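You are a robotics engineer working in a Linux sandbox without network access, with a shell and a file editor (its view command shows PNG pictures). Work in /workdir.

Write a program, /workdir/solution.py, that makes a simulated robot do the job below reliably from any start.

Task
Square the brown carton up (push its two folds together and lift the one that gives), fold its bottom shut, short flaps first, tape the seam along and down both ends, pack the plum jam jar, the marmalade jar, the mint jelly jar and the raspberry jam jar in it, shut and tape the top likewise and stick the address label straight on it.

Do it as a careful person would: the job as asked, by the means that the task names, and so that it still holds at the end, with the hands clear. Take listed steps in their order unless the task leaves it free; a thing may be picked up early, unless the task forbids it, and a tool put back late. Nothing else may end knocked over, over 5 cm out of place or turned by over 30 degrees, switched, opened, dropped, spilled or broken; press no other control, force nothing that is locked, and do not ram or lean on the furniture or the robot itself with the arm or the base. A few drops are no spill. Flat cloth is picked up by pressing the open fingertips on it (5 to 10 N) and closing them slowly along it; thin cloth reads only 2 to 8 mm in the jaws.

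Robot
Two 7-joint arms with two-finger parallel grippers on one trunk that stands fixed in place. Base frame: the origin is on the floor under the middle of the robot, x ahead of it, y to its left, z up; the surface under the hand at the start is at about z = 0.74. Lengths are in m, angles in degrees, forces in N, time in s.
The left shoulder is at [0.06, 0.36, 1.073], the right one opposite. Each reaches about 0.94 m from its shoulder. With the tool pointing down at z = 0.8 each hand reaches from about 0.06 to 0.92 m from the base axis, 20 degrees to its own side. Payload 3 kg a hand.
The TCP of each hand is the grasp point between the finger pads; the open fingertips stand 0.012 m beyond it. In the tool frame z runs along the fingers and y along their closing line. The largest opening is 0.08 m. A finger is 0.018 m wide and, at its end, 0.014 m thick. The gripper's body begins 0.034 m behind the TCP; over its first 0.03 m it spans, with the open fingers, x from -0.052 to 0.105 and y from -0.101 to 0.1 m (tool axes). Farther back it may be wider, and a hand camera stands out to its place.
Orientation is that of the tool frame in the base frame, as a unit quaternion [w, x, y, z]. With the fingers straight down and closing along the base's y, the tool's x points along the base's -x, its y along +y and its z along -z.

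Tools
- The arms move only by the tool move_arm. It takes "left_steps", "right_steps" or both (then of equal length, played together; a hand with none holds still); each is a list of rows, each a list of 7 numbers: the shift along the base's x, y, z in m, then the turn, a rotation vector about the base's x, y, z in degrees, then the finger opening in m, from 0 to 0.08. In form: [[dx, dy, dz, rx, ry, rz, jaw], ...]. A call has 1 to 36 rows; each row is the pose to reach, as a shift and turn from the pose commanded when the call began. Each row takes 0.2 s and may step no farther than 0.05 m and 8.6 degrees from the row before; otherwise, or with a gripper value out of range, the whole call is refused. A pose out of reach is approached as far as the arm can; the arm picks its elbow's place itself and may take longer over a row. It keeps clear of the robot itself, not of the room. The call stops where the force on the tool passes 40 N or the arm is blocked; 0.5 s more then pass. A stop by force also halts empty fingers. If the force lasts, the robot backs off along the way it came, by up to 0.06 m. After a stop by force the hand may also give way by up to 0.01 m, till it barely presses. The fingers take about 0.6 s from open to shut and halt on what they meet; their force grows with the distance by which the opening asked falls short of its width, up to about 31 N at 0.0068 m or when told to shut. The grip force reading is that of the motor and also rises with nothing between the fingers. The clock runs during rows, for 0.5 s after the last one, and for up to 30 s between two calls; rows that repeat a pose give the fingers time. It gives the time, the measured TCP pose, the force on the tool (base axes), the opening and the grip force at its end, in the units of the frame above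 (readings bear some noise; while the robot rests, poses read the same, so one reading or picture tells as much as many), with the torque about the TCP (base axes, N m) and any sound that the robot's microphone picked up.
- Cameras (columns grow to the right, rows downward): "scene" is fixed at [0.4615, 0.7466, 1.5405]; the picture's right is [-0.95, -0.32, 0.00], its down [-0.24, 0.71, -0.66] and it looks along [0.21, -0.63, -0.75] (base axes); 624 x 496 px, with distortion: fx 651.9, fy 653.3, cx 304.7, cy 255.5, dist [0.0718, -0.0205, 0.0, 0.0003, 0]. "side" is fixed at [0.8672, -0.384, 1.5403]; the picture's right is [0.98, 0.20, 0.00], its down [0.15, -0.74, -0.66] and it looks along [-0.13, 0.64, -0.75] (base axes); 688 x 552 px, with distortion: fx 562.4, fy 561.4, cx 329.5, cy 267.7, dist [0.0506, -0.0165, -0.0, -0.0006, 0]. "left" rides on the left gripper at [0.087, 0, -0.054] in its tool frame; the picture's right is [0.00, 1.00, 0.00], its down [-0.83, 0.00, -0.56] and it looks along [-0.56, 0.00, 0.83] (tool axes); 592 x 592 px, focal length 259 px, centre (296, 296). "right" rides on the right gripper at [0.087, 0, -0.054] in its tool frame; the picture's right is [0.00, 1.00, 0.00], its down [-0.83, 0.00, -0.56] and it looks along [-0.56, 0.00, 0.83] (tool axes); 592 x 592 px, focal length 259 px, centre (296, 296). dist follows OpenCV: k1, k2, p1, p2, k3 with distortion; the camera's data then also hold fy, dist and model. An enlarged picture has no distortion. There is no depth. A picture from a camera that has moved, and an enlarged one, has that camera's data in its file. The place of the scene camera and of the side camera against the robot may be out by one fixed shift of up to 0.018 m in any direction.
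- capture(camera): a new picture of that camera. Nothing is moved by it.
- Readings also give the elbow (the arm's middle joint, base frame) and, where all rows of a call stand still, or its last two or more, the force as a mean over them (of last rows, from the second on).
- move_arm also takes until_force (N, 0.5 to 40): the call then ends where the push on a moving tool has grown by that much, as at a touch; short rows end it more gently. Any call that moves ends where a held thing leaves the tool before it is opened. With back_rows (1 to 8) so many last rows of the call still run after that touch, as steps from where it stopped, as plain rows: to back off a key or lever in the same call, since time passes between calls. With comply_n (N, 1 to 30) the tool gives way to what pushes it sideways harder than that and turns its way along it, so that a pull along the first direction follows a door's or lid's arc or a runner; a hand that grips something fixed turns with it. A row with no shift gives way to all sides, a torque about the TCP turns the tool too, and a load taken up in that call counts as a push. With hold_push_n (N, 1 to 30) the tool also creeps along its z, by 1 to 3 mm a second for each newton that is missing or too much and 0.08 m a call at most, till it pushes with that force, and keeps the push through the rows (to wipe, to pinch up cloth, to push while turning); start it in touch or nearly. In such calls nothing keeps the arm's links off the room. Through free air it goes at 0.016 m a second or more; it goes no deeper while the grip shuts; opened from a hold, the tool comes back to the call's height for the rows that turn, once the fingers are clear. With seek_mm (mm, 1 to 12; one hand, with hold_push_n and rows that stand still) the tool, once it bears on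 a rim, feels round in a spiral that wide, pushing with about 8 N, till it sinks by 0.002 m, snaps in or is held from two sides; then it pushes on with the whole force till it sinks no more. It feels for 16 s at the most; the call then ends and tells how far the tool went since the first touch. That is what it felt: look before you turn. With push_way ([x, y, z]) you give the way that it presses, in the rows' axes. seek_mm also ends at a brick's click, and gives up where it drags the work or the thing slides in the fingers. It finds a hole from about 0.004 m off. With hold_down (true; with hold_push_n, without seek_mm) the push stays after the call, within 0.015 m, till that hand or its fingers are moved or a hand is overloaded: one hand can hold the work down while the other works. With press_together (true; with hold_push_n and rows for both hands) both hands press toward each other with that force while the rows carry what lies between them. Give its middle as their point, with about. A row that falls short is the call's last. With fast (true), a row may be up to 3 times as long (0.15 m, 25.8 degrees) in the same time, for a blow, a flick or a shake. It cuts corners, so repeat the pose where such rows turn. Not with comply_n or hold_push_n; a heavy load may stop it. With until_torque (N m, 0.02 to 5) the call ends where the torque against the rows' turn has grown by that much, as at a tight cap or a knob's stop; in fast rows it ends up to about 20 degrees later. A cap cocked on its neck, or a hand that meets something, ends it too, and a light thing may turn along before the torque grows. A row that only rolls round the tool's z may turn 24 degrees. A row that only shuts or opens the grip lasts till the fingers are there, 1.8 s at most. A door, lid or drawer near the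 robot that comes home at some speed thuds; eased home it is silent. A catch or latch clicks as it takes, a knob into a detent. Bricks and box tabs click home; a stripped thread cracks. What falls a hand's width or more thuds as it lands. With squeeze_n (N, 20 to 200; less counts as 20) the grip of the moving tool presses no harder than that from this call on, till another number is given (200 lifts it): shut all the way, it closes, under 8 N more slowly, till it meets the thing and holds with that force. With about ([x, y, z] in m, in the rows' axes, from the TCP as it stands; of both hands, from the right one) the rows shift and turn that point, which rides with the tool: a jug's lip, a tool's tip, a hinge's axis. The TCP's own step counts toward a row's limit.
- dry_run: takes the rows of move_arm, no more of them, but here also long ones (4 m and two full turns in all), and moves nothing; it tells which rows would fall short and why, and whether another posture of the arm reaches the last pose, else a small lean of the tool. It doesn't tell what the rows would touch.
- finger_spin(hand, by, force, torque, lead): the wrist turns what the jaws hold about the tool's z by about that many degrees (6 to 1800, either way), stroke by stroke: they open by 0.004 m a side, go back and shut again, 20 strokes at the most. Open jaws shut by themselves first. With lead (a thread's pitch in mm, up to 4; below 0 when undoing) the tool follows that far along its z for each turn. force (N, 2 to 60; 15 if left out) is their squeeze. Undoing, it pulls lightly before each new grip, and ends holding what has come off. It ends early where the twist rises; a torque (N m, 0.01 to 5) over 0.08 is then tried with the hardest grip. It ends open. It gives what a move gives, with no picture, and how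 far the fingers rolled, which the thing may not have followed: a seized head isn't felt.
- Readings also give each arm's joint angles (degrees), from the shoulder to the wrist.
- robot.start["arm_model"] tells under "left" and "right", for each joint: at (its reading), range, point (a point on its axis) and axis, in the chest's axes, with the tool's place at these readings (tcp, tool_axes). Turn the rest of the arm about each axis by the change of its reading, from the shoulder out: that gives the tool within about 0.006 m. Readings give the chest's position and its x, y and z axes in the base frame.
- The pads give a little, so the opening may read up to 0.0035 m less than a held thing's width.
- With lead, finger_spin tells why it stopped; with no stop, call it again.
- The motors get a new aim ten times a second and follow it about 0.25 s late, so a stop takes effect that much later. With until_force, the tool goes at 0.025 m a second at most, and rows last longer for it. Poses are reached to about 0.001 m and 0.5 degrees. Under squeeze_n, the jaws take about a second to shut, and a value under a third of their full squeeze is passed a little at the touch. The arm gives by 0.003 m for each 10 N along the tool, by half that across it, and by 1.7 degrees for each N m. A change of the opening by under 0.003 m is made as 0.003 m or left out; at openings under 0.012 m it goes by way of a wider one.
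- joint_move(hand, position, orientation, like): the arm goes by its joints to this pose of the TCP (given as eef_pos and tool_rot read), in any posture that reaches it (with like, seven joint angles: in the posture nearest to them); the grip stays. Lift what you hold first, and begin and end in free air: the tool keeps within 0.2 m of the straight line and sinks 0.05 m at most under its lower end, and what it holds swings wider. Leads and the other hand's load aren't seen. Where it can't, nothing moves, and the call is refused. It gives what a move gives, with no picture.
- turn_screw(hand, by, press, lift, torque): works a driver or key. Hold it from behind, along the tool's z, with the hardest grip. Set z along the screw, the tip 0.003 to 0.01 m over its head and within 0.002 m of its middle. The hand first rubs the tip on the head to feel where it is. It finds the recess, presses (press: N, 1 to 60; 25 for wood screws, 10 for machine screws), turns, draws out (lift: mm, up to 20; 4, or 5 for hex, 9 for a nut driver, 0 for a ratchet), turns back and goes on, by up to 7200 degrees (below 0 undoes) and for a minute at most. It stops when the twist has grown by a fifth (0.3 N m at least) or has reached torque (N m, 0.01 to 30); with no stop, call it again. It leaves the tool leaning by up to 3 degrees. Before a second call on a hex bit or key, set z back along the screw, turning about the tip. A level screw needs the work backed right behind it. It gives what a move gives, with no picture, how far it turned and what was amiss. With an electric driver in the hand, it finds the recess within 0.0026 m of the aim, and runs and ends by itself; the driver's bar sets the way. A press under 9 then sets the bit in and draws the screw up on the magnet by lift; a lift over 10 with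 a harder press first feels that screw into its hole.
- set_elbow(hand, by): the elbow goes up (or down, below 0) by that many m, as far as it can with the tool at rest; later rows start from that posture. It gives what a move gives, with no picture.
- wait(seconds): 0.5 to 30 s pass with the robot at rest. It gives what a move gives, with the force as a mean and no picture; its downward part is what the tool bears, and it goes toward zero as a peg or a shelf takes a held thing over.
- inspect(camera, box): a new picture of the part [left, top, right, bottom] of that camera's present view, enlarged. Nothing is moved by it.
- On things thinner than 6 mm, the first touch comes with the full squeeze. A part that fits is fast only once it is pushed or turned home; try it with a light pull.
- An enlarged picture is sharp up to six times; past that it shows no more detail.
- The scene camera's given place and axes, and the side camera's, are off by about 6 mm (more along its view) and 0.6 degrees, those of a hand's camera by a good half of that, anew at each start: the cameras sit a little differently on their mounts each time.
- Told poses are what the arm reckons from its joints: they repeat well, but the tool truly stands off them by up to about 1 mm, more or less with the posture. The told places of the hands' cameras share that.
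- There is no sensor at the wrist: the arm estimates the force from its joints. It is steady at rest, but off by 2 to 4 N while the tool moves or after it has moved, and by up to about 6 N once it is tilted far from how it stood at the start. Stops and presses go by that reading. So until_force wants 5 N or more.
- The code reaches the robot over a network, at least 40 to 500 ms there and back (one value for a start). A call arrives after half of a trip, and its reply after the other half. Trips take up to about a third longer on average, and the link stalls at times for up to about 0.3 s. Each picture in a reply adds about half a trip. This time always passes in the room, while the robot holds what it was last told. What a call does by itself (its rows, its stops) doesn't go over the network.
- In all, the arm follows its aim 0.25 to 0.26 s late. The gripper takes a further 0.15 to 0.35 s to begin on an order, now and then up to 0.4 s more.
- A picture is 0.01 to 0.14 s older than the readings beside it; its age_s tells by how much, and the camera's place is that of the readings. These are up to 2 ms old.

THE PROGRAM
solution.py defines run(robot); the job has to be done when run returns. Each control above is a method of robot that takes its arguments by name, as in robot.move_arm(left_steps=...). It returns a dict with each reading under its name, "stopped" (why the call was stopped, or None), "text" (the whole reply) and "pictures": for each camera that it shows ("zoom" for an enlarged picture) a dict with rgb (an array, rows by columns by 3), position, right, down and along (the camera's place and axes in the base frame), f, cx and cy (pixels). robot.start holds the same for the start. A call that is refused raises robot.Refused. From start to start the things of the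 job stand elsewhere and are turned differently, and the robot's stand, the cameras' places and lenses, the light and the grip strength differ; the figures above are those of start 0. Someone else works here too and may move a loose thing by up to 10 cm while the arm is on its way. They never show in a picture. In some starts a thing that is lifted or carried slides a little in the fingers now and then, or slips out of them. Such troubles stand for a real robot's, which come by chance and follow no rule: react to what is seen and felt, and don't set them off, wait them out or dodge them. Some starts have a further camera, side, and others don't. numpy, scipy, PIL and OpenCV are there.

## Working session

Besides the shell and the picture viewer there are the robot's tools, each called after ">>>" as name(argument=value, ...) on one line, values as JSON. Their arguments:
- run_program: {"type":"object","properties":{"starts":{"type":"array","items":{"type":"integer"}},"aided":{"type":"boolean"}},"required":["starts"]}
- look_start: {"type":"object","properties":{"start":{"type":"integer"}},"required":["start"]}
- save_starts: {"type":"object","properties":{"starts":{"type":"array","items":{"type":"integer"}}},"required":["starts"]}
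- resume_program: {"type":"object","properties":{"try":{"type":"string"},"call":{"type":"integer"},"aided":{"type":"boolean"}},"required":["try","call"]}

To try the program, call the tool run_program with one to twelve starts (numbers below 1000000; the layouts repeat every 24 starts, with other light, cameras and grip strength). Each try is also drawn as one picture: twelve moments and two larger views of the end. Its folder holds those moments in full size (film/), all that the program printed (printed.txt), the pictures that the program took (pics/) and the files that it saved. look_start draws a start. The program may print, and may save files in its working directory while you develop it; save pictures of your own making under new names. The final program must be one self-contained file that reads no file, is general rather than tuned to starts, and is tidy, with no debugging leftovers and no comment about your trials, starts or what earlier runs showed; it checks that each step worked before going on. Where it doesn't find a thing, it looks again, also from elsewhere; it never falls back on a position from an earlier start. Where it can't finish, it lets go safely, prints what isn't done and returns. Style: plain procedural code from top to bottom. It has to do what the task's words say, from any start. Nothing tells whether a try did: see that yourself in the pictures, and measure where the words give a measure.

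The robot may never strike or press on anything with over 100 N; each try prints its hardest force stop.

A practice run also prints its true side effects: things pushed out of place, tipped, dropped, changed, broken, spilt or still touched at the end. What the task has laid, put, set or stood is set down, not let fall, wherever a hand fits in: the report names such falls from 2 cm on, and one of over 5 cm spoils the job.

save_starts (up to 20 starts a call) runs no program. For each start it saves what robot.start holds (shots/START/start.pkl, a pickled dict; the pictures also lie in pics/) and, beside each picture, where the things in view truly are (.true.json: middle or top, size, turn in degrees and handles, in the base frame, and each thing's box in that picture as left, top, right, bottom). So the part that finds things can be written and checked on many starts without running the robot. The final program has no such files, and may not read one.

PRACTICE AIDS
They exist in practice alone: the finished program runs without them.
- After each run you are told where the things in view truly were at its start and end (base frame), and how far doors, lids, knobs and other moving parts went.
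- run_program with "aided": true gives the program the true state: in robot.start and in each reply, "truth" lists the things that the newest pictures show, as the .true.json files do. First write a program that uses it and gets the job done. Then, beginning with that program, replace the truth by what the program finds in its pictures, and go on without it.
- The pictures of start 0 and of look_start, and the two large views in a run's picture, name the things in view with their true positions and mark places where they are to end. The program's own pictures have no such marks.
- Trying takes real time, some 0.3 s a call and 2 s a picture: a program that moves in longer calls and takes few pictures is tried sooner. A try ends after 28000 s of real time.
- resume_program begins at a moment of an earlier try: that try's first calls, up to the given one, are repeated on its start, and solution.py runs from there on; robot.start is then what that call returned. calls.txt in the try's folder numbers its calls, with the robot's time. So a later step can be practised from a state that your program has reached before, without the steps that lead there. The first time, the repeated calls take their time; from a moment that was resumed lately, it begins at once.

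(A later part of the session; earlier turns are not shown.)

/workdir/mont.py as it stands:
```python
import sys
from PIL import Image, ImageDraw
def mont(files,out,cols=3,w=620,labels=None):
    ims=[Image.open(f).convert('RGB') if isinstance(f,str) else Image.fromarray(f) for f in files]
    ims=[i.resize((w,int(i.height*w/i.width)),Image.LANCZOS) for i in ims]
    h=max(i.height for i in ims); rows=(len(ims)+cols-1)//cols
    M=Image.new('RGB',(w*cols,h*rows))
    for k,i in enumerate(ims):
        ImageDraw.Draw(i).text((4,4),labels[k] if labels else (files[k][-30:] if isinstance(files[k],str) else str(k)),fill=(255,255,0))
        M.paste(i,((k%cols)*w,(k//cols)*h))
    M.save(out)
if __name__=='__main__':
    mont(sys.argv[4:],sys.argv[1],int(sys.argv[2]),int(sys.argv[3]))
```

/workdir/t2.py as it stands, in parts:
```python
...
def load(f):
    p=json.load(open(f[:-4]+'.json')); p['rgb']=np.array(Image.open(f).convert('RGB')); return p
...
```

>>> run_program(starts=[48,49,50,51,53,54], aided=false)

```text
start 48: the program ran to its end; ended at 932 s after 395 calls; force stops 0; side effects: none; picture: runs/109_start48/film.png
truly, at the start (base frame, m): brown carton middle [0.713, 0.109, 0.742], turned -85.0 degrees; plum jam jar middle [0.622, 0.318, 0.773], turned -85.0 degrees; brown carton inside top [0.671, 0.106, 0.813], turned -85.0 degrees; marmalade jar middle [0.598, 0.4, 0.773], turned -72.0 degrees; mint jelly jar middle [0.708, 0.29, 0.773], turned -81.0 degrees; raspberry jam jar middle [0.717, 0.438, 0.773], turned -62.0 degrees; address label middle [0.828, 0.37, 0.815], turned -121.0 degrees; brown carton back bottom flap middle [0.642, -0.037, 0.751], turned to 0.0 degrees (shut 90.0, open 0.0); brown carton right bottom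 flap middle [0.648, -0.067, 0.744], turned to -0.0 degrees (shut 90.0, open 0.0); brown carton front bottom flap middle [0.63, 0.102, 0.742], turned to 0.0 degrees (shut 90.0, open 0.0); brown carton back wall middle [0.725, -0.03, 0.751], turned to 178.0 degrees (shut 90.0, open 0.0); brown carton left bottom flap middle [0.631, 0.132, 0.748], turned to 0.0 degrees (shut 90.0, open 0.0); brown carton right wall middle [0.728, -0.06, 0.744], turned to 2.0 degrees (shut 90.0, open 0.0); brown carton left wall middle [0.711, 0.139, 0.748], turned to 2.0 degrees (shut 90.0, open 0.0); brown carton back top flap middle [0.809, -0.023, 0.751], turned to 0.0 degrees (shut 90.0, open 0.0); brown carton right top flap middle [0.807, -0.053, 0.744], turned to -0.0 degrees (shut 90.0, open 0.0)
truly, at the end (base frame, m): brown carton middle [0.656, 0.112, 0.79], turned -8.0 degrees; plum jam jar middle [0.691, 0.003, 0.781], turned -104.0 degrees; brown carton inside top [0.645, 0.041, 0.748], turned -8.0 degrees; marmalade jar middle [0.596, 0.016, 0.781], turned -70.0 degrees; mint jelly jar middle [0.697, 0.067, 0.781], turned -59.0 degrees; raspberry jam jar middle [0.605, 0.08, 0.781], turned -40.0 degrees; address label middle [0.655, 0.075, 0.84], turned -98.0 degrees; pressing block middle [0.28, 0.64, 0.758], turned 0.0 degrees
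truly, parts that move: brown carton back bottom flap turns from 90 (shut) to 0 (open) degrees: 0 at the start, -89.3 to 90.3 on the way, 90 at the end; brown carton right bottom flap turns from 90 (shut) to 0 (open) degrees: -0 at the start, -0.5 to 110.7 on the way, 89.7 at the end; brown carton front bottom flap turns from 90 (shut) to 0 (open) degrees: 0 at the start, -89.8 to 90.4 on the way, 90 at the end; brown carton back wall turns from 90 (shut) to 0 (open) degrees: 178 at the start, 46 to 178 on the way, 91.6 at the end; brown carton left bottom flap turns from 90 (shut) to 0 (open) degrees: 0 at the start, 0 to 112.1 on the way, 89.7 at the end; brown carton right wall turns from 90 (shut) to 0 (open) degrees: 2 at the start, 2 to 134 on the way, 88.4 at the end; brown carton left wall turns from 90 (shut) to 0 (open) degrees: 2 at the start, 2 to 134 on the way, 88.4 at the end; brown carton back top flap turns from 90 (shut) to 0 (open) degrees: 0 at the start, -88.6 to 90.4 on the way, 90.2 at the end

start 49: the program ran to its end; ended at 892 s after 416 calls; force stops 1, the hardest at 40 N; side effects: none; picture: runs/109_start49/film.png
truly, at the start (base frame, m): brown carton middle [0.721, 0.101, 0.742], turned -106.0 degrees; plum jam jar middle [0.608, 0.306, 0.773], turned -110.0 degrees; brown carton inside top [0.68, 0.113, 0.813], turned -106.0 degrees; marmalade jar middle [0.595, 0.445, 0.773], turned -72.0 degrees; mint jelly jar middle [0.713, 0.305, 0.773], turned -44.0 degrees; raspberry jam jar middle [0.694, 0.443, 0.773], turned -74.0 degrees; address label middle [0.828, 0.434, 0.815], turned -122.0 degrees; pressing block middle [0.28, 0.64, 0.758], turned 0.0 degrees; brown carton back bottom flap middle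 [0.603, -0.011, 0.751], turned to 0.0 degrees (shut 90.0, open 0.0); brown carton right bottom flap middle [0.598, -0.041, 0.744], turned to -0.0 degrees (shut 90.0, open 0.0); pressing block middle [0.195, 0.65, 0.758], turned 0.0 degrees; brown carton right wall middle [0.675, -0.063, 0.744], turned to 2.0 degrees (shut 90.0, open 0.0); brown carton back wall middle [0.683, -0.033, 0.751], turned to 178.0 degrees (shut 90.0, open 0.0); brown carton front bottom flap middle [0.64, 0.124, 0.742], turned to 0.0 degrees (shut 90.0, open 0.0); brown carton left bottom flap middle [0.652, 0.152, 0.748], turned to 0.0 degrees (shut 90.0, open 0.0); pressing block middle [0.11, 0.66, 0.758], turned 0.0 degrees
truly, at the end (base frame, m): brown carton middle [0.638, 0.117, 0.79], turned -8.0 degrees; plum jam jar middle [0.675, 0.009, 0.781], turned -107.0 degrees; brown carton inside top [0.628, 0.046, 0.748], turned -8.0 degrees; marmalade jar middle [0.583, 0.022, 0.781], turned -68.0 degrees; mint jelly jar middle [0.684, 0.071, 0.781], turned -20.0 degrees; raspberry jam jar middle [0.589, 0.085, 0.781], turned -52.0 degrees; address label middle [0.638, 0.081, 0.84], turned -97.0 degrees; pressing block middle [0.28, 0.64, 0.758], turned 0.0 degrees
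truly, parts that move: brown carton back bottom flap turns from 90 (shut) to 0 (open) degrees: 0 at the start, -89.1 to 90.3 on the way, 90 at the end; brown carton right bottom flap turns from 90 (shut) to 0 (open) degrees: -0 at the start, -0.7 to 110.9 on the way, 89.7 at the end; brown carton right wall turns from 90 (shut) to 0 (open) degrees: 2 at the start, 2 to 133.9 on the way, 87.3 at the end; brown carton back wall turns from 90 (shut) to 0 (open) degrees: 178 at the start, 46.1 to 178 on the way, 92.7 at the end; brown carton front bottom flap turns from 90 (shut) to 0 (open) degrees: 0 at the start, -89.5 to 90.4 on the way, 90 at the end; brown carton left bottom flap turns from 90 (shut) to 0 (open) degrees: 0 at the start, 0 to 112.8 on the way, 89.7 at the end; brown carton left wall turns from 90 (shut) to 0 (open) degrees: 2 at the start, 2 to 133.9 on the way, 87.3 at the end; brown carton right top flap turns from 90 (shut) to 0 (open) degrees: -0 at the start, -103.5 to 100.7 on the way, 89.9 at the end
Trouble while finding the things: stopped in row 7 (right hand): the force on the tool passed its limit at 40 N (the readings are from after the stop); the commanded pose is now the measured one.

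start 50: the program ran to its end; ended at 883 s after 394 calls; force stops 0; side effects: none; picture: runs/109_start50/film.png
truly, at the start (base frame, m): brown carton middle [0.705, 0.109, 0.742], turned -75.0 degrees; plum jam jar middle [0.6, 0.309, 0.773], turned -86.0 degrees; brown carton inside top [0.665, 0.098, 0.813], turned -75.0 degrees; marmalade jar middle [0.618, 0.405, 0.773], turned -75.0 degrees; mint jelly jar middle [0.69, 0.278, 0.773], turned -77.0 degrees; raspberry jam jar middle [0.706, 0.388, 0.773], turned -81.0 degrees; address label middle [0.806, 0.346, 0.815], turned -90.0 degrees; brown carton back bottom flap middle [0.66, -0.048, 0.751], turned to 0.0 degrees (shut 90.0, open 0.0); pressing block middle [0.28, 0.64, 0.758], turned 0.0 degrees; brown carton right bottom flap middle [0.671, -0.076, 0.744], turned to -0.0 degrees (shut 90.0, open 0.0); brown carton back wall middle [0.741, -0.026, 0.751], turned to 178.0 degrees (shut 90.0, open 0.0); brown carton front bottom flap middle [0.624, 0.088, 0.742], turned to 0.0 degrees (shut 90.0, open 0.0); brown carton right wall middle [0.749, -0.056, 0.744], turned to 2.0 degrees (shut 90.0, open 0.0); brown carton left bottom flap middle [0.62, 0.118, 0.748], turned to 0.0 degrees (shut 90.0, open 0.0); brown carton left wall middle [0.698, 0.138, 0.748], turned to 2.0 degrees (shut 90.0, open 0.0); pressing block middle [0.195, 0.65, 0.758], turned 0.0 degrees
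truly, at the end (base frame, m): brown carton middle [0.653, 0.097, 0.79], turned -8.0 degrees; plum jam jar middle [0.689, -0.012, 0.781], turned -83.0 degrees; brown carton inside top [0.643, 0.026, 0.748], turned -8.0 degrees; marmalade jar middle [0.594, 0.001, 0.781], turned -105.0 degrees; mint jelly jar middle [0.698, 0.052, 0.781], turned -53.0 degrees; raspberry jam jar middle [0.602, 0.065, 0.781], turned -57.0 degrees; address label middle [0.651, 0.06, 0.84], turned -98.0 degrees; pressing block middle [0.28, 0.64, 0.758], turned 0.0 degrees
truly, parts that move: brown carton back bottom flap turns from 90 (shut) to 0 (open) degrees: 0 at the start, -88.8 to 90.3 on the way, 90 at the end; brown carton right bottom flap turns from 90 (shut) to 0 (open) degrees: -0 at the start, -0.6 to 111.3 on the way, 89.7 at the end; brown carton back wall turns from 90 (shut) to 0 (open) degrees: 178 at the start, 45.9 to 178 on the way, 92.7 at the end; brown carton front bottom flap turns from 90 (shut) to 0 (open) degrees: 0 at the start, -89.9 to 90.4 on the way, 90 at the end; brown carton right wall turns from 90 (shut) to 0 (open) degrees: 2 at the start, 2 to 134.1 on the way, 87.3 at the end; brown carton left bottom flap turns from 90 (shut) to 0 (open) degrees: 0 at the start, 0 to 112.9 on the way, 89.7 at the end; brown carton left wall turns from 90 (shut) to 0 (open) degrees: 2 at the start, 2 to 134.1 on the way, 87.3 at the end; brown carton back top flap turns from 90 (shut) to 0 (open) degrees: 0 at the start, -89.4 to 90.4 on the way, 90.2 at the end

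start 51: the program ran to its end; ended at 997 s after 393 calls; force stops 0; side effects: none; picture: runs/109_start51/film.png
truly, at the start (base frame, m): brown carton middle [0.682, 0.103, 0.742], turned -74.0 degrees; plum jam jar middle [0.618, 0.312, 0.773], turned -108.0 degrees; brown carton inside top [0.642, 0.092, 0.813], turned -74.0 degrees; marmalade jar middle [0.609, 0.399, 0.773], turned -85.0 degrees; mint jelly jar middle [0.709, 0.314, 0.773], turned -79.0 degrees; raspberry jam jar middle [0.691, 0.453, 0.773], turned -53.0 degrees; address label middle [0.822, 0.39, 0.815], turned -77.0 degrees; brown carton back bottom flap middle [0.64, -0.054, 0.751], turned to 0.0 degrees (shut 90.0, open 0.0); brown carton right bottom flap middle [0.652, -0.082, 0.744], turned to -0.0 degrees (shut 90.0, open 0.0); brown carton front bottom flap middle [0.602, 0.08, 0.742], turned to 0.0 degrees (shut 90.0, open 0.0); brown carton left bottom flap middle [0.597, 0.11, 0.748], turned to 0.0 degrees (shut 90.0, open 0.0); brown carton back wall middle [0.72, -0.032, 0.751], turned to 178.0 degrees (shut 90.0, open 0.0); brown carton right wall middle [0.729, -0.061, 0.744], turned to 2.0 degrees (shut 90.0, open 0.0); brown carton left wall middle [0.674, 0.132, 0.748], turned to 2.0 degrees (shut 90.0, open 0.0); brown carton back top flap middle [0.801, -0.009, 0.751], turned to 0.0 degrees (shut 90.0, open 0.0); red tape gun middle [0.745, -0.232, 0.769], turned -5.0 degrees
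truly, at the end (base frame, m): brown carton middle [0.658, 0.111, 0.79], turned -9.0 degrees; plum jam jar middle [0.696, 0.004, 0.781], turned -145.0 degrees; brown carton inside top [0.648, 0.04, 0.748], turned -9.0 degrees; marmalade jar middle [0.601, 0.017, 0.781], turned -83.0 degrees; mint jelly jar middle [0.702, 0.064, 0.781], turned -57.0 degrees; raspberry jam jar middle [0.609, 0.08, 0.781], turned -30.0 degrees; address label middle [0.66, 0.074, 0.84], turned -98.0 degrees; pressing block middle [0.28, 0.64, 0.758], turned 0.0 degrees
truly, parts that move: brown carton back bottom flap turns from 90 (shut) to 0 (open) degrees: 0 at the start, -89.3 to 90.3 on the way, 90 at the end; brown carton right bottom flap turns from 90 (shut) to 0 (open) degrees: -0 at the start, -0.2 to 109.9 on the way, 89.7 at the end; brown carton front bottom flap turns from 90 (shut) to 0 (open) degrees: 0 at the start, -88.1 to 90.4 on the way, 90 at the end; brown carton left bottom flap turns from 90 (shut) to 0 (open) degrees: 0 at the start, -0.1 to 113.5 on the way, 89.7 at the end; brown carton back wall turns from 90 (shut) to 0 (open) degrees: 178 at the start, 45.9 to 178 on the way, 92.8 at the end; brown carton right wall turns from 90 (shut) to 0 (open) degrees: 2 at the start, 2 to 134.1 on the way, 87.2 at the end; brown carton left wall turns from 90 (shut) to 0 (open) degrees: 2 at the start, 2 to 134.1 on the way, 87.2 at the end; brown carton back top flap turns from 90 (shut) to 0 (open) degrees: 0 at the start, -89.4 to 90.3 on the way, 90.2 at the end

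start 53: the program ran to its end; ended at 1055 s after 490 calls; force stops 0; side effects: none; picture: runs/109_start53/film.png
truly, at the start (base frame, m): brown carton middle [0.757, 0.146, 0.742], turned -92.0 degrees; plum jam jar middle [0.604, 0.28, 0.773], turned -70.0 degrees; brown carton inside top [0.714, 0.147, 0.813], turned -92.0 degrees; marmalade jar middle [0.613, 0.396, 0.773], turned -91.0 degrees; mint jelly jar middle [0.722, 0.292, 0.773], turned -82.0 degrees; raspberry jam jar middle [0.724, 0.413, 0.773], turned -49.0 degrees; address label middle [0.841, 0.377, 0.815], turned -120.0 degrees; brown carton back bottom flap middle [0.668, 0.009, 0.751], turned to 0.0 degrees (shut 90.0, open 0.0); brown carton right bottom flap middle [0.671, -0.022, 0.744], turned to -0.0 degrees (shut 90.0, open 0.0); pressing block middle [0.28, 0.64, 0.758], turned 0.0 degrees; brown carton front bottom flap middle [0.673, 0.148, 0.742], turned to 0.0 degrees (shut 90.0, open 0.0); brown carton back wall middle [0.752, 0.006, 0.751], turned to 178.0 degrees (shut 90.0, open 0.0); brown carton right wall middle [0.751, -0.024, 0.744], turned to 2.0 degrees (shut 90.0, open 0.0); brown carton left bottom flap middle [0.678, 0.178, 0.748], turned to 0.0 degrees (shut 90.0, open 0.0); pressing block middle [0.195, 0.65, 0.758], turned 0.0 degrees; brown carton left wall middle [0.757, 0.176, 0.748], turned to 2.0 degrees (shut 90.0, open 0.0)
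truly, at the end (base frame, m): brown carton middle [0.646, 0.103, 0.79], turned -8.0 degrees; brown carton inside top [0.636, 0.032, 0.748], turned -8.0 degrees; mint jelly jar middle [0.692, 0.061, 0.781], turned -59.0 degrees; raspberry jam jar middle [0.598, 0.073, 0.781], turned -26.0 degrees; address label middle [0.646, 0.067, 0.84], turned -98.0 degrees; pressing block middle [0.28, 0.64, 0.758], turned 0.0 degrees
truly, parts that move: brown carton back bottom flap turns from 90 (shut) to 0 (open) degrees: 0 at the start, -90.3 to 90.3 on the way, 90 at the end; brown carton right bottom flap turns from 90 (shut) to 0 (open) degrees: -0 at the start, -0.6 to 110.2 on the way, 89.7 at the end; brown carton front bottom flap turns from 90 (shut) to 0 (open) degrees: 0 at the start, -89.5 to 90.4 on the way, 90 at the end; brown carton back wall turns from 90 (shut) to 0 (open) degrees: 178 at the start, 45.9 to 178 on the way, 92.7 at the end; brown carton right wall turns from 90 (shut) to 0 (open) degrees: 2 at the start, 2 to 134.1 on the way, 87.3 at the end; brown carton left bottom flap turns from 90 (shut) to 0 (open) degrees: 0 at the start, 0 to 111.3 on the way, 89.7 at the end; brown carton left wall turns from 90 (shut) to 0 (open) degrees: 2 at the start, 2 to 134.1 on the way, 87.3 at the end; brown carton left top flap turns from 90 (shut) to 0 (open) degrees: 0 at the start, -94 to 99.8 on the way, 89.9 at the end
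Trouble while packing the jars: the raspberry jam jar cannot be made out.

start 54: the program ran to its end; ended at 921 s after 416 calls; force stops 0; side effects: none; picture: runs/109_start54/film.png
truly, at the start (base frame, m): brown carton middle [0.689, 0.123, 0.742], turned -63.0 degrees; plum jam jar middle [0.601, 0.315, 0.773], turned -106.0 degrees; brown carton inside top [0.652, 0.104, 0.813], turned -63.0 degrees; marmalade jar middle [0.599, 0.412, 0.773], turned -81.0 degrees; mint jelly jar middle [0.708, 0.313, 0.773], turned -93.0 degrees; raspberry jam jar middle [0.721, 0.408, 0.773], turned -64.0 degrees; address label middle [0.83, 0.325, 0.815], turned -56.0 degrees; brown carton left bottom flap middle [0.604, 0.113, 0.748], turned to 0.0 degrees (shut 90.0, open 0.0); brown carton front bottom flap middle [0.615, 0.084, 0.742], turned to 0.0 degrees (shut 90.0, open 0.0); brown carton back bottom flap middle [0.679, -0.04, 0.751], turned to 0.0 degrees (shut 90.0, open 0.0); brown carton right bottom flap middle [0.696, -0.065, 0.744], turned to -0.0 degrees (shut 90.0, open 0.0); brown carton left wall middle [0.675, 0.15, 0.748], turned to 2.0 degrees (shut 90.0, open 0.0); brown carton back wall middle [0.753, -0.001, 0.751], turned to 178.0 degrees (shut 90.0, open 0.0); brown carton right wall middle [0.767, -0.028, 0.744], turned to 2.0 degrees (shut 90.0, open 0.0); pressing block middle [0.28, 0.64, 0.758], turned 0.0 degrees; brown carton left top flap middle [0.746, 0.186, 0.748], turned to 0.0 degrees (shut 90.0, open 0.0)
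truly, at the end (base frame, m): brown carton middle [0.646, 0.116, 0.79], turned -7.0 degrees; brown carton inside top [0.637, 0.044, 0.748], turned -7.0 degrees; mint jelly jar middle [0.689, 0.071, 0.781], turned -70.0 degrees; raspberry jam jar middle [0.597, 0.083, 0.781], turned -40.0 degrees; address label middle [0.646, 0.079, 0.84], turned -97.0 degrees; pressing block middle [0.28, 0.64, 0.758], turned 0.0 degrees
truly, parts that move: brown carton left bottom flap turns from 90 (shut) to 0 (open) degrees: 0 at the start, -0.1 to 112.1 on the way, 89.7 at the end; brown carton front bottom flap turns from 90 (shut) to 0 (open) degrees: 0 at the start, -89.5 to 90.4 on the way, 90 at the end; brown carton back bottom flap turns from 90 (shut) to 0 (open) degrees: 0 at the start, -89.3 to 90.3 on the way, 90 at the end; brown carton right bottom flap turns from 90 (shut) to 0 (open) degrees: -0 at the start, -0.4 to 109.9 on the way, 89.7 at the end; brown carton left wall turns from 90 (shut) to 0 (open) degrees: 2 at the start, 2 to 134 on the way, 87.2 at the end; brown carton back wall turns from 90 (shut) to 0 (open) degrees: 178 at the start, 46 to 178 on the way, 92.8 at the end; brown carton right wall turns from 90 (shut) to 0 (open) degrees: 2 at the start, 2 to 134 on the way, 87.2 at the end; brown carton left top flap turns from 90 (shut) to 0 (open) degrees: 0 at the start, -94 to 99 on the way, 89.9 at the end
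Trouble while packing the jars: the plum jam jar was missed.
```

```bash
cd /workdir; python3 ver.py 109; head -60 runs/109_start49/calls.txt | cut -c1-220
```

```text
1 1.0 s move_arm
2 2.4 s move_arm
3 4.8 s move_arm
4 4.9 s capture
5 5.0 s capture
6 8.3 s move_arm
7 8.4 s capture
8 8.6 s capture
9 10.1 s move_arm
10 13.2 s move_arm
11 13.4 s capture
12 13.5 s capture
13 16.3 s move_arm
14 17.5 s move_arm
15 19.3 s move_arm
16 22.7 s move_arm
17 24.1 s move_arm
18 26.1 s move_arm
19 29.3 s move_arm
20 29.4 s capture
21 29.6 s capture
22 32.0 s move_arm
23 33.8 s move_arm
24 35.4 s move_arm
25 36.6 s move_arm
26 38.0 s move_arm
27 39.4 s move_arm
28 40.6 s move_arm
29 41.8 s move_arm
30 45.0 s move_arm
31 45.1 s capture
32 45.2 s capture
33 48.6 s move_arm
34 48.7 s capture
35 48.8 s capture
36 50.1 s move_arm
37 53.3 s move_arm
38 53.5 s capture
39 53.6 s capture
40 56.0 s move_arm
41 58.0 s move_arm
42 59.4 s move_arm
43 61.0 s move_arm
44 62.4 s move_arm
45 62.4 s capture
46 62.6 s capture
47 65.6 s move_arm
48 65.7 s capture
49 65.9 s capture
50 69.5 s move_arm
51 69.6 s capture
52 69.8 s capture
53 72.7 s move_arm
54 72.8 s capture
55 72.9 s capture
56 74.2 s move_arm
57 75.0 s move_arm
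58 78.6 s move_arm
59 78.7 s capture
60 78.9 s capture
```

View /workdir/v/a.png

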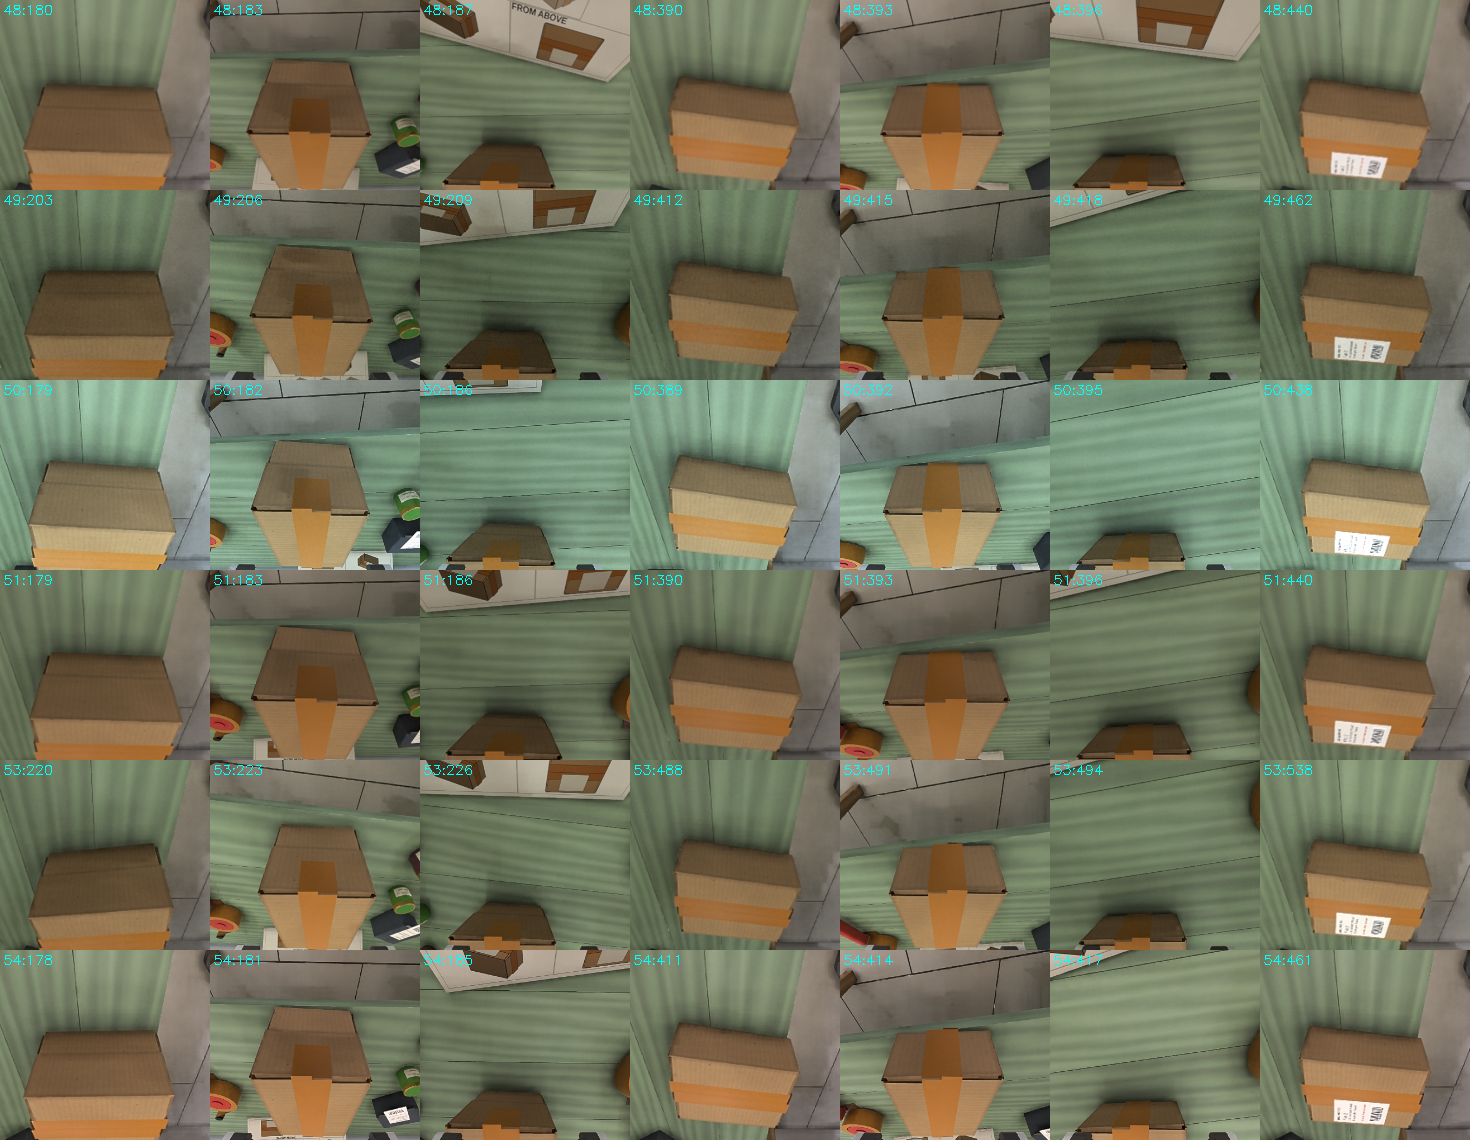

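```bash
cd /workdir && ls runs/109_start49/pics | head -24 | tr '\n' ' '; python3 - <<'E'
import json,glob
f=glob.glob('/workdir/shots/1/pics/*.true.json') or glob.glob('/workdir/shots/1/*.true.json')
seen=set()
for g in f:
    t=json.load(open(g)); t=t if isinstance(t,list) else t.get('things',t)
    for x in t:
        if x['name'] not in seen and 'carton' not in x['name']: seen.add(x['name']); print(x['name'],x.get('centre'),x.get('yaw'),x.get('size'))
E
python3 mont.py v/a.png 3 480 $(ls runs/109_start49/pics/*right.png | sed -n 4,9p)
```

```text
000_left.json 000_left.png 000_right.json 000_right.png 000_scene.json 000_scene.png 000_side.json 000_side.png 004_left.json 004_left.png 005_right.json 005_right.png 008_left.json 008_left.png 009_right.json 009_right.png 013_left.json 013_left.png 014_right.json 014_right.png 025_left.json 025_left.png 026_right.json 026_right.png plum jam jar [0.608, 0.306, 0.773] -110.0 [0.052, 0.052, 0.067]
marmalade jar [0.595, 0.445, 0.773] -72.0 [0.052, 0.052, 0.067]
mint jelly jar [0.713, 0.305, 0.773] -44.0 [0.052, 0.052, 0.067]
raspberry jam jar [0.694, 0.443, 0.773] -74.0 [0.052, 0.052, 0.067]
address label [0.828, 0.434, 0.815] -122.0 [0.06, 0.1, 0.0]
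pressing block [0.28, 0.64, 0.758] 0.0 [0.05, 0.048, 0.036]
```

View /workdir/v/a.png

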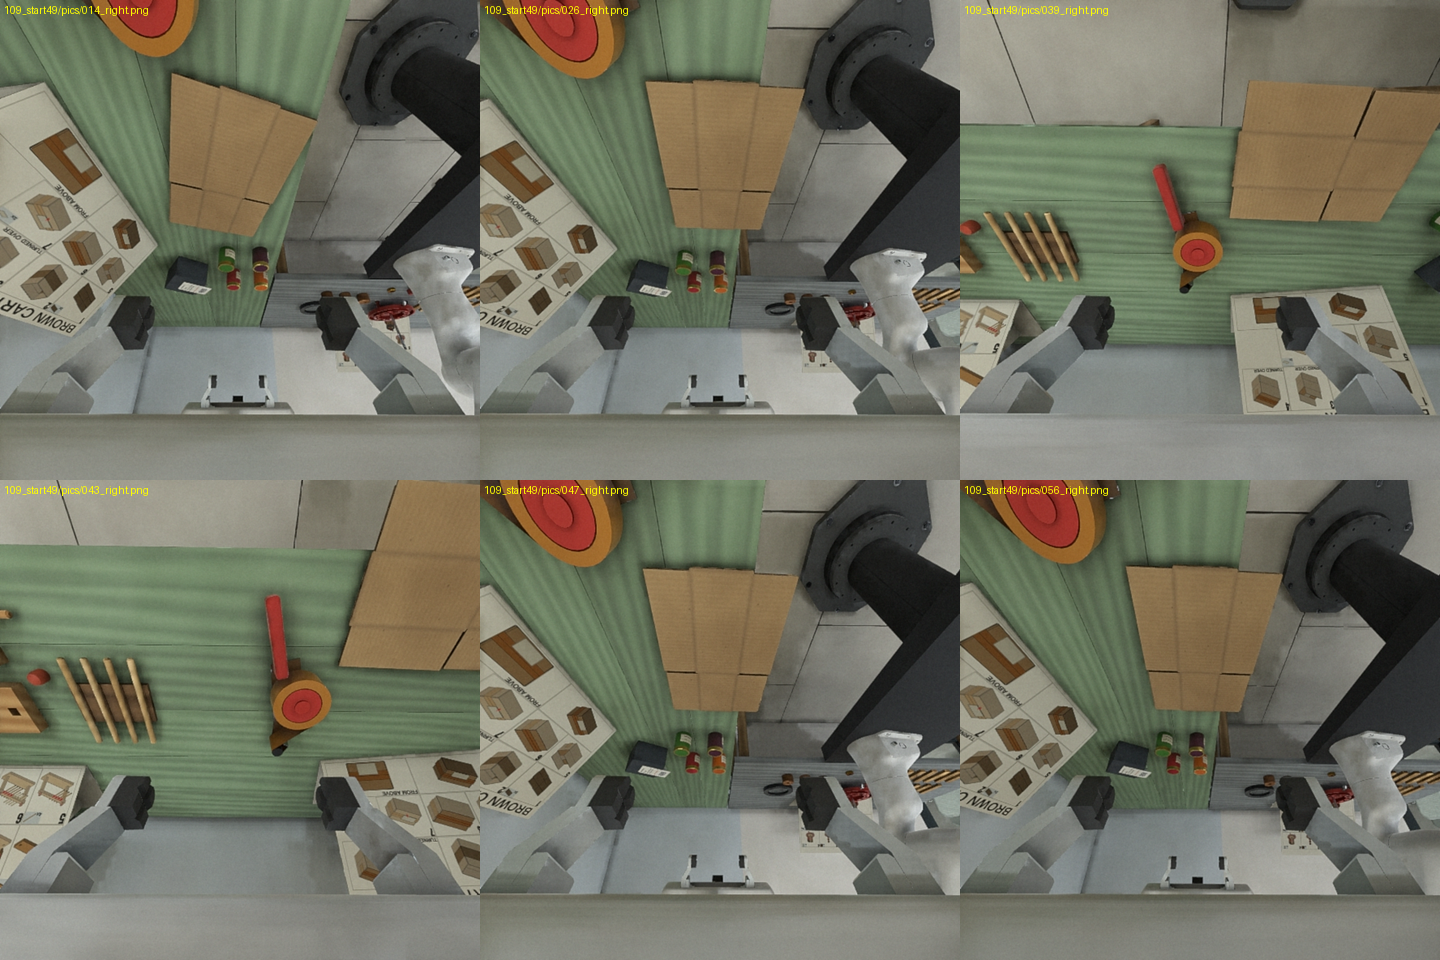

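```bash
cd /workdir && cat > solution.py <<'E'
def run(robot):
    print(robot.start["text"][:1200])
    print([(t["name"], t.get("centre"), t.get("yaw")) for t in robot.start.get("truth") or [] if "flap" not in t["name"] and "wall" not in t["name"]])
    for c in ("scene", "side", "right"):
        try:
            r = robot.capture(camera=c); print([(t["name"], t.get("centre"), t.get("yaw")) for t in r.get("truth") or [] if "gun" in t["name"]])
        except robot.Refused: pass
E
```

```text
(no output)
```

>>> resume_program(try="109_start49", call=22, aided=true)

```text
start 49: the program ran to its end; ended at 32 s after 3 calls; force stops 0; side effects: none; picture: runs/110_start49/film.png
truly, at the start (base frame, m): brown carton middle [0.721, 0.101, 0.742], turned -106.0 degrees; plum jam jar middle [0.608, 0.306, 0.773], turned -110.0 degrees; brown carton inside top [0.68, 0.113, 0.813], turned -106.0 degrees; marmalade jar middle [0.595, 0.445, 0.773], turned -72.0 degrees; mint jelly jar middle [0.713, 0.305, 0.773], turned -44.0 degrees; raspberry jam jar middle [0.694, 0.443, 0.773], turned -74.0 degrees; address label middle [0.828, 0.434, 0.815], turned -122.0 degrees; pressing block middle [0.28, 0.64, 0.758], turned 0.0 degrees; brown carton back bottom flap middle [0.603, -0.011, 0.751], turned to 0.0 degrees (shut 90.0, open 0.0); brown carton right bottom flap middle [0.598, -0.041, 0.744], turned to -0.0 degrees (shut 90.0, open 0.0); pressing block middle [0.195, 0.65, 0.758], turned 0.0 degrees; brown carton right wall middle [0.675, -0.063, 0.744], turned to 2.0 degrees (shut 90.0, open 0.0); brown carton back wall middle [0.683, -0.033, 0.751], turned to 178.0 degrees (shut 90.0, open 0.0); brown carton front bottom flap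 middle [0.64, 0.124, 0.742], turned to 0.0 degrees (shut 90.0, open 0.0); brown carton left bottom flap middle [0.652, 0.152, 0.748], turned to 0.0 degrees (shut 90.0, open 0.0); pressing block middle [0.11, 0.66, 0.758], turned 0.0 degrees
truly, at the end (base frame, m): brown carton middle [0.601, 0.07, 0.742], turned -92.0 degrees; plum jam jar middle [0.608, 0.306, 0.773], turned -110.0 degrees; brown carton inside top [0.559, 0.071, 0.813], turned -92.0 degrees; marmalade jar middle [0.595, 0.445, 0.773], turned -72.0 degrees; mint jelly jar middle [0.713, 0.305, 0.773], turned -44.0 degrees; raspberry jam jar middle [0.694, 0.443, 0.773], turned -74.0 degrees; address label middle [0.828, 0.434, 0.815], turned -122.0 degrees; brown carton right wall middle [0.595, -0.1, 0.744], turned to 2.0 degrees (shut 90.0, open 0.0); brown carton right bottom flap middle [0.515, -0.097, 0.744], turned to -0.0 degrees (shut 90.0, open 0.0); brown carton back wall middle [0.596, -0.07, 0.751], turned to 178.0 degrees (shut 90.0, open 0.0); brown carton right top flap middle [0.675, -0.103, 0.744], turned to -0.0 degrees (shut 90.0, open 0.0); brown carton back bottom flap middle [0.512, -0.067, 0.751], turned to 0.0 degrees (shut 90.0, open 0.0); brown carton back top flap middle [0.68, -0.073, 0.751], turned to 0.0 degrees (shut 90.0, open 0.0); red tape gun middle [0.743, -0.257, 0.769], turned 14.0 degrees; brown carton front bottom flap middle [0.517, 0.073, 0.742], turned to 0.0 degrees (shut 90.0, open 0.0); brown carton front top flap middle [0.685, 0.067, 0.742], turned to 0.0 degrees (shut 90.0, open 0.0)
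truly, parts that move: brown carton back bottom flap turns from 90 (shut) to 0 (open) degrees: 0 at the start, 0 to 0 on the way, 0 at the end; brown carton right bottom flap turns from 90 (shut) to 0 (open) degrees: -0 at the start, -0 to -0 on the way, -0 at the end; brown carton right wall turns from 90 (shut) to 0 (open) degrees: 2 at the start, 2 to 2 on the way, 2 at the end; brown carton back wall turns from 90 (shut) to 0 (open) degrees: 178 at the start, 178 to 178 on the way, 178 at the end; brown carton front bottom flap turns from 90 (shut) to 0 (open) degrees: 0 at the start, 0 to 0 on the way, 0 at the end; brown carton left bottom flap turns from 90 (shut) to 0 (open) degrees: 0 at the start, 0 to 0 on the way, 0 at the end; brown carton left wall turns from 90 (shut) to 0 (open) degrees: 2 at the start, 2 to 2 on the way, 2 at the end; brown carton right top flap turns from 90 (shut) to 0 (open) degrees: -0 at the start, -0 to -0 on the way, -0 at the end
time_s: 32.0
left_eef_pos: [0.6029, 0.2, 1.0999]
left_tool_rot: [0.113, 0.697, 0.7, -0.106]
left_force: [-0.6, -0.4, 0.3]
left_torque: [0.21, -0.19, 0.0]
left_width: 0.08
left_finger_force: 0.1
left_joint angles: [26.9, -0.2, -15.2, 116.2, 19.8, 61.1, -87.3]
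left_elbow: [0.14, 0.344, 1.3889]
right_eef_pos: [0.5796, -0.1965, 0.772]
right_tool_rot: [-0.001, 0.707, -0.707, 0.0]
right_force: [-1.7, 0.7, 0.0]
right_torque: [-0.16, -0.2, -0.16]
right_width: 0.04
right_finger_force: 0.0
right_joint angles: [21.1, 31.0, -3.1, 126.5, 4.4, 22.6, -75.6]
right_elbow: [0.279, -0.28, 1.301]
right joints allow a turn about the tool's z of: [230.0, -180.0]
chest position: [-0.0004, -0.0002, 1.073]
chest axes: [[1.0, 0.0, 0.0003], [0.0, 1.0, 0.0001], [-0.0003, -0.0001, 1.0]]
[('brown carton', [0.601, 0.07, 0.742], -92.0), ('plum jam jar', [0.608, 0.306, 0.773], -110.0), ('brown carton inside', None, -92.0), ('marmalade jar', [0.595, 0.445, 0.773], -72.0), ('mint jelly jar', [0.713, 0.305, 0.773], -44.0), ('raspberry jam jar', [0.694, 0.443, 0.773], -74.0), ('address label', [0.828, 0.434, 0.815], -122.0), ('red tape gun', [0.743, -0.257, 0.769], 14.0)]
[('red tape gun', [0.743, -0.257, 0.769], 14.0)]
[('red tape gun', [0.743, -0.257, 0.769], 14.0)]
[('red tape gun', [0.743, -0.257, 0.769], 14.0)]
```

>>> resume_program(try="109_start49", call=23, aided=true)

```text
start 49: the program ran to its end; ended at 34 s after 3 calls; force stops 1, the hardest at 40 N; side effects: none; picture: runs/111_start49/film.png
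truly, at the start (base frame, m): brown carton middle [0.721, 0.101, 0.742], turned -106.0 degrees; plum jam jar middle [0.608, 0.306, 0.773], turned -110.0 degrees; brown carton inside top [0.68, 0.113, 0.813], turned -106.0 degrees; marmalade jar middle [0.595, 0.445, 0.773], turned -72.0 degrees; mint jelly jar middle [0.713, 0.305, 0.773], turned -44.0 degrees; raspberry jam jar middle [0.694, 0.443, 0.773], turned -74.0 degrees; address label middle [0.828, 0.434, 0.815], turned -122.0 degrees; pressing block middle [0.28, 0.64, 0.758], turned 0.0 degrees; brown carton back bottom flap middle [0.603, -0.011, 0.751], turned to 0.0 degrees (shut 90.0, open 0.0); brown carton right bottom flap middle [0.598, -0.041, 0.744], turned to -0.0 degrees (shut 90.0, open 0.0); pressing block middle [0.195, 0.65, 0.758], turned 0.0 degrees; brown carton right wall middle [0.675, -0.063, 0.744], turned to 2.0 degrees (shut 90.0, open 0.0); brown carton back wall middle [0.683, -0.033, 0.751], turned to 178.0 degrees (shut 90.0, open 0.0); brown carton front bottom flap middle [0.64, 0.124, 0.742], turned to 0.0 degrees (shut 90.0, open 0.0); brown carton left bottom flap middle [0.652, 0.152, 0.748], turned to 0.0 degrees (shut 90.0, open 0.0); pressing block middle [0.11, 0.66, 0.758], turned 0.0 degrees
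truly, at the end (base frame, m): brown carton middle [0.601, 0.07, 0.742], turned -92.0 degrees; plum jam jar middle [0.608, 0.306, 0.773], turned -110.0 degrees; brown carton inside top [0.559, 0.071, 0.813], turned -92.0 degrees; marmalade jar middle [0.595, 0.445, 0.773], turned -72.0 degrees; mint jelly jar middle [0.713, 0.305, 0.773], turned -44.0 degrees; raspberry jam jar middle [0.694, 0.443, 0.773], turned -74.0 degrees; address label middle [0.828, 0.434, 0.815], turned -122.0 degrees; brown carton right wall middle [0.595, -0.1, 0.744], turned to 2.0 degrees (shut 90.0, open 0.0); brown carton right bottom flap middle [0.515, -0.097, 0.744], turned to -0.0 degrees (shut 90.0, open 0.0); brown carton back wall middle [0.596, -0.07, 0.751], turned to 178.0 degrees (shut 90.0, open 0.0); brown carton right top flap middle [0.675, -0.103, 0.744], turned to -0.0 degrees (shut 90.0, open 0.0); brown carton back bottom flap middle [0.512, -0.067, 0.751], turned to 0.0 degrees (shut 90.0, open 0.0); brown carton back top flap middle [0.68, -0.073, 0.751], turned to 0.0 degrees (shut 90.0, open 0.0); red tape gun middle [0.743, -0.257, 0.769], turned 14.0 degrees; brown carton front bottom flap middle [0.517, 0.073, 0.742], turned to 0.0 degrees (shut 90.0, open 0.0); brown carton front top flap middle [0.685, 0.067, 0.742], turned to 0.0 degrees (shut 90.0, open 0.0)
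truly, parts that move: brown carton back bottom flap turns from 90 (shut) to 0 (open) degrees: 0 at the start, 0 to 0 on the way, 0 at the end; brown carton right bottom flap turns from 90 (shut) to 0 (open) degrees: -0 at the start, -0 to -0 on the way, -0 at the end; brown carton right wall turns from 90 (shut) to 0 (open) degrees: 2 at the start, 2 to 2 on the way, 2 at the end; brown carton back wall turns from 90 (shut) to 0 (open) degrees: 178 at the start, 178 to 178 on the way, 178 at the end; brown carton front bottom flap turns from 90 (shut) to 0 (open) degrees: 0 at the start, 0 to 0 on the way, 0 at the end; brown carton left bottom flap turns from 90 (shut) to 0 (open) degrees: 0 at the start, 0 to 0 on the way, 0 at the end; brown carton right top flap turns from 90 (shut) to 0 (open) degrees: -0 at the start, -0 to -0 on the way, -0 at the end; brown carton back top flap turns from 90 (shut) to 0 (open) degrees: 0 at the start, 0 to 0 on the way, 0 at the end
time_s: 33.8
left_eef_pos: [0.6032, 0.2004, 1.0996]
left_tool_rot: [0.113, 0.697, 0.7, -0.106]
left_force: [-1.4, 0.1, 0.0]
left_torque: [0.33, -0.45, -0.1]
left_width: 0.08
left_finger_force: 0.1
left_joint angles: [26.9, -0.2, -15.3, 116.2, 19.8, 61.1, -87.3]
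left_elbow: [0.14, 0.344, 1.3889]
right_eef_pos: [0.5792, -0.1962, 0.7525]
right_tool_rot: [-0.001, 0.707, -0.707, 0.0]
right_force: [0.3, -0.1, 0.3]
right_torque: [0.1, 0.12, 0.05]
right_width: 0.04
right_finger_force: 0.0
right_joint angles: [20.7, 33.8, -2.7, 125.6, 4.5, 20.6, -75.7]
right_elbow: [0.29, -0.277, 1.29]
right joints allow a turn about the tool's z of: [230.0, -180.0]
chest position: [-0.0001, -0.0001, 1.073]
chest axes: [[1.0, 0.0, 0.0], [0.0, 1.0, 0.0], [0.0, 0.0, 1.0]]
stops so far: 1, the hardest at 40 N
stopped in row 7 (right hand): the force on the tool passed its limit at 40 N (the readings are from after the stop); the commanded pose is now the measured one
[('brown carton', [0.601, 0.07, 0.742], -92.0), ('plum jam jar', [0.608, 0.306, 0.773], -110.0), ('brown carton inside', None, -92.0), ('marmalade jar', [0.595, 0.445, 0.773], -72.0), ('mint jelly jar', [0.713, 0.305, 0.773], -44.0), ('raspberry jam jar', [0.694, 0.443, 0.773], -74.0), ('address label', [0.828, 0.434, 0.815], -122.0), ('red tape gun', [0.743, -0.257, 0.769], 14.0)]
[('red tape gun', [0.743, -0.257, 0.769], 14.0)]
[('red tape gun', [0.743, -0.257, 0.769], 14.0)]
[('red tape gun', [0.743, -0.257, 0.769], 14.0)]
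```

```bash
cd /workdir && grep -h "feel_table" runs/10[345]_start*/log.txt runs/08[46]_start*/log.txt 2>/dev/null | cut -c1-250 | head -20
```

```text
[26 42s] feel_table:721 r[ 0.585 -0.193  0.772] F[ 0  0 -1] w0.0400
[27 45s] feel_table:722 r[ 0.585 -0.193  0.752] F[ 1 -1  0] w0.0400 stopped in row 7 (right hand): the force on the tool changed by as much as was asked; the commanded pose now lies on the row's line, as far along as the tool got
[27 52s] feel_table:721 r[ 0.587 -0.214  0.772] F[0 1 1] w0.0399
[28 56s] feel_table:722 r[ 0.587 -0.214  0.752] F[-1  1  1] w0.0399 stopped in row 7 (right hand): the force on the tool changed by as much as was asked; the commanded pose now lies on the row's line, as far along as the tool got
[22 30s] feel_table:721 r[ 0.591 -0.226  0.772] F[ 0  1 -1] w0.0400
[23 33s] feel_table:722 r[ 0.591 -0.226  0.753] F[0 1 0] w0.0400 stopped in row 7 (right hand): the force on the tool changed by as much as was asked; the commanded pose now lies on the row's line, as far along as the tool got
[22 32s] feel_table:721 r[ 0.58  -0.244  0.772] F[ 2  0 -1] w0.0400
[23 35s] feel_table:722 r[ 0.581 -0.245  0.752] F[1 0 0] w0.0400 stopped in row 7 (right hand): the force on the tool changed by as much as was asked; the commanded pose now lies on the row's line, as far along as the tool got
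[18 30s] feel_table:721 r[ 0.588 -0.248  0.772] F[0 0 0] w0.0400
[19 33s] feel_table:722 r[ 0.588 -0.248  0.752] F[0 0 1] w0.0400 stopped in row 7 (right hand): the force on the tool changed by as much as was asked; the commanded pose now lies on the row's line, as far along as the tool got
[18 31s] feel_table:721 r[ 0.586 -0.25   0.771] F[-1  0  0] w0.0400
[19 34s] feel_table:722 r[ 0.586 -0.25   0.752] F[-1 -1  0] w0.0400 stopped in row 7 (right hand): the force on the tool changed by as much as was asked; the commanded pose now lies on the row's line, as far along as the tool got
```

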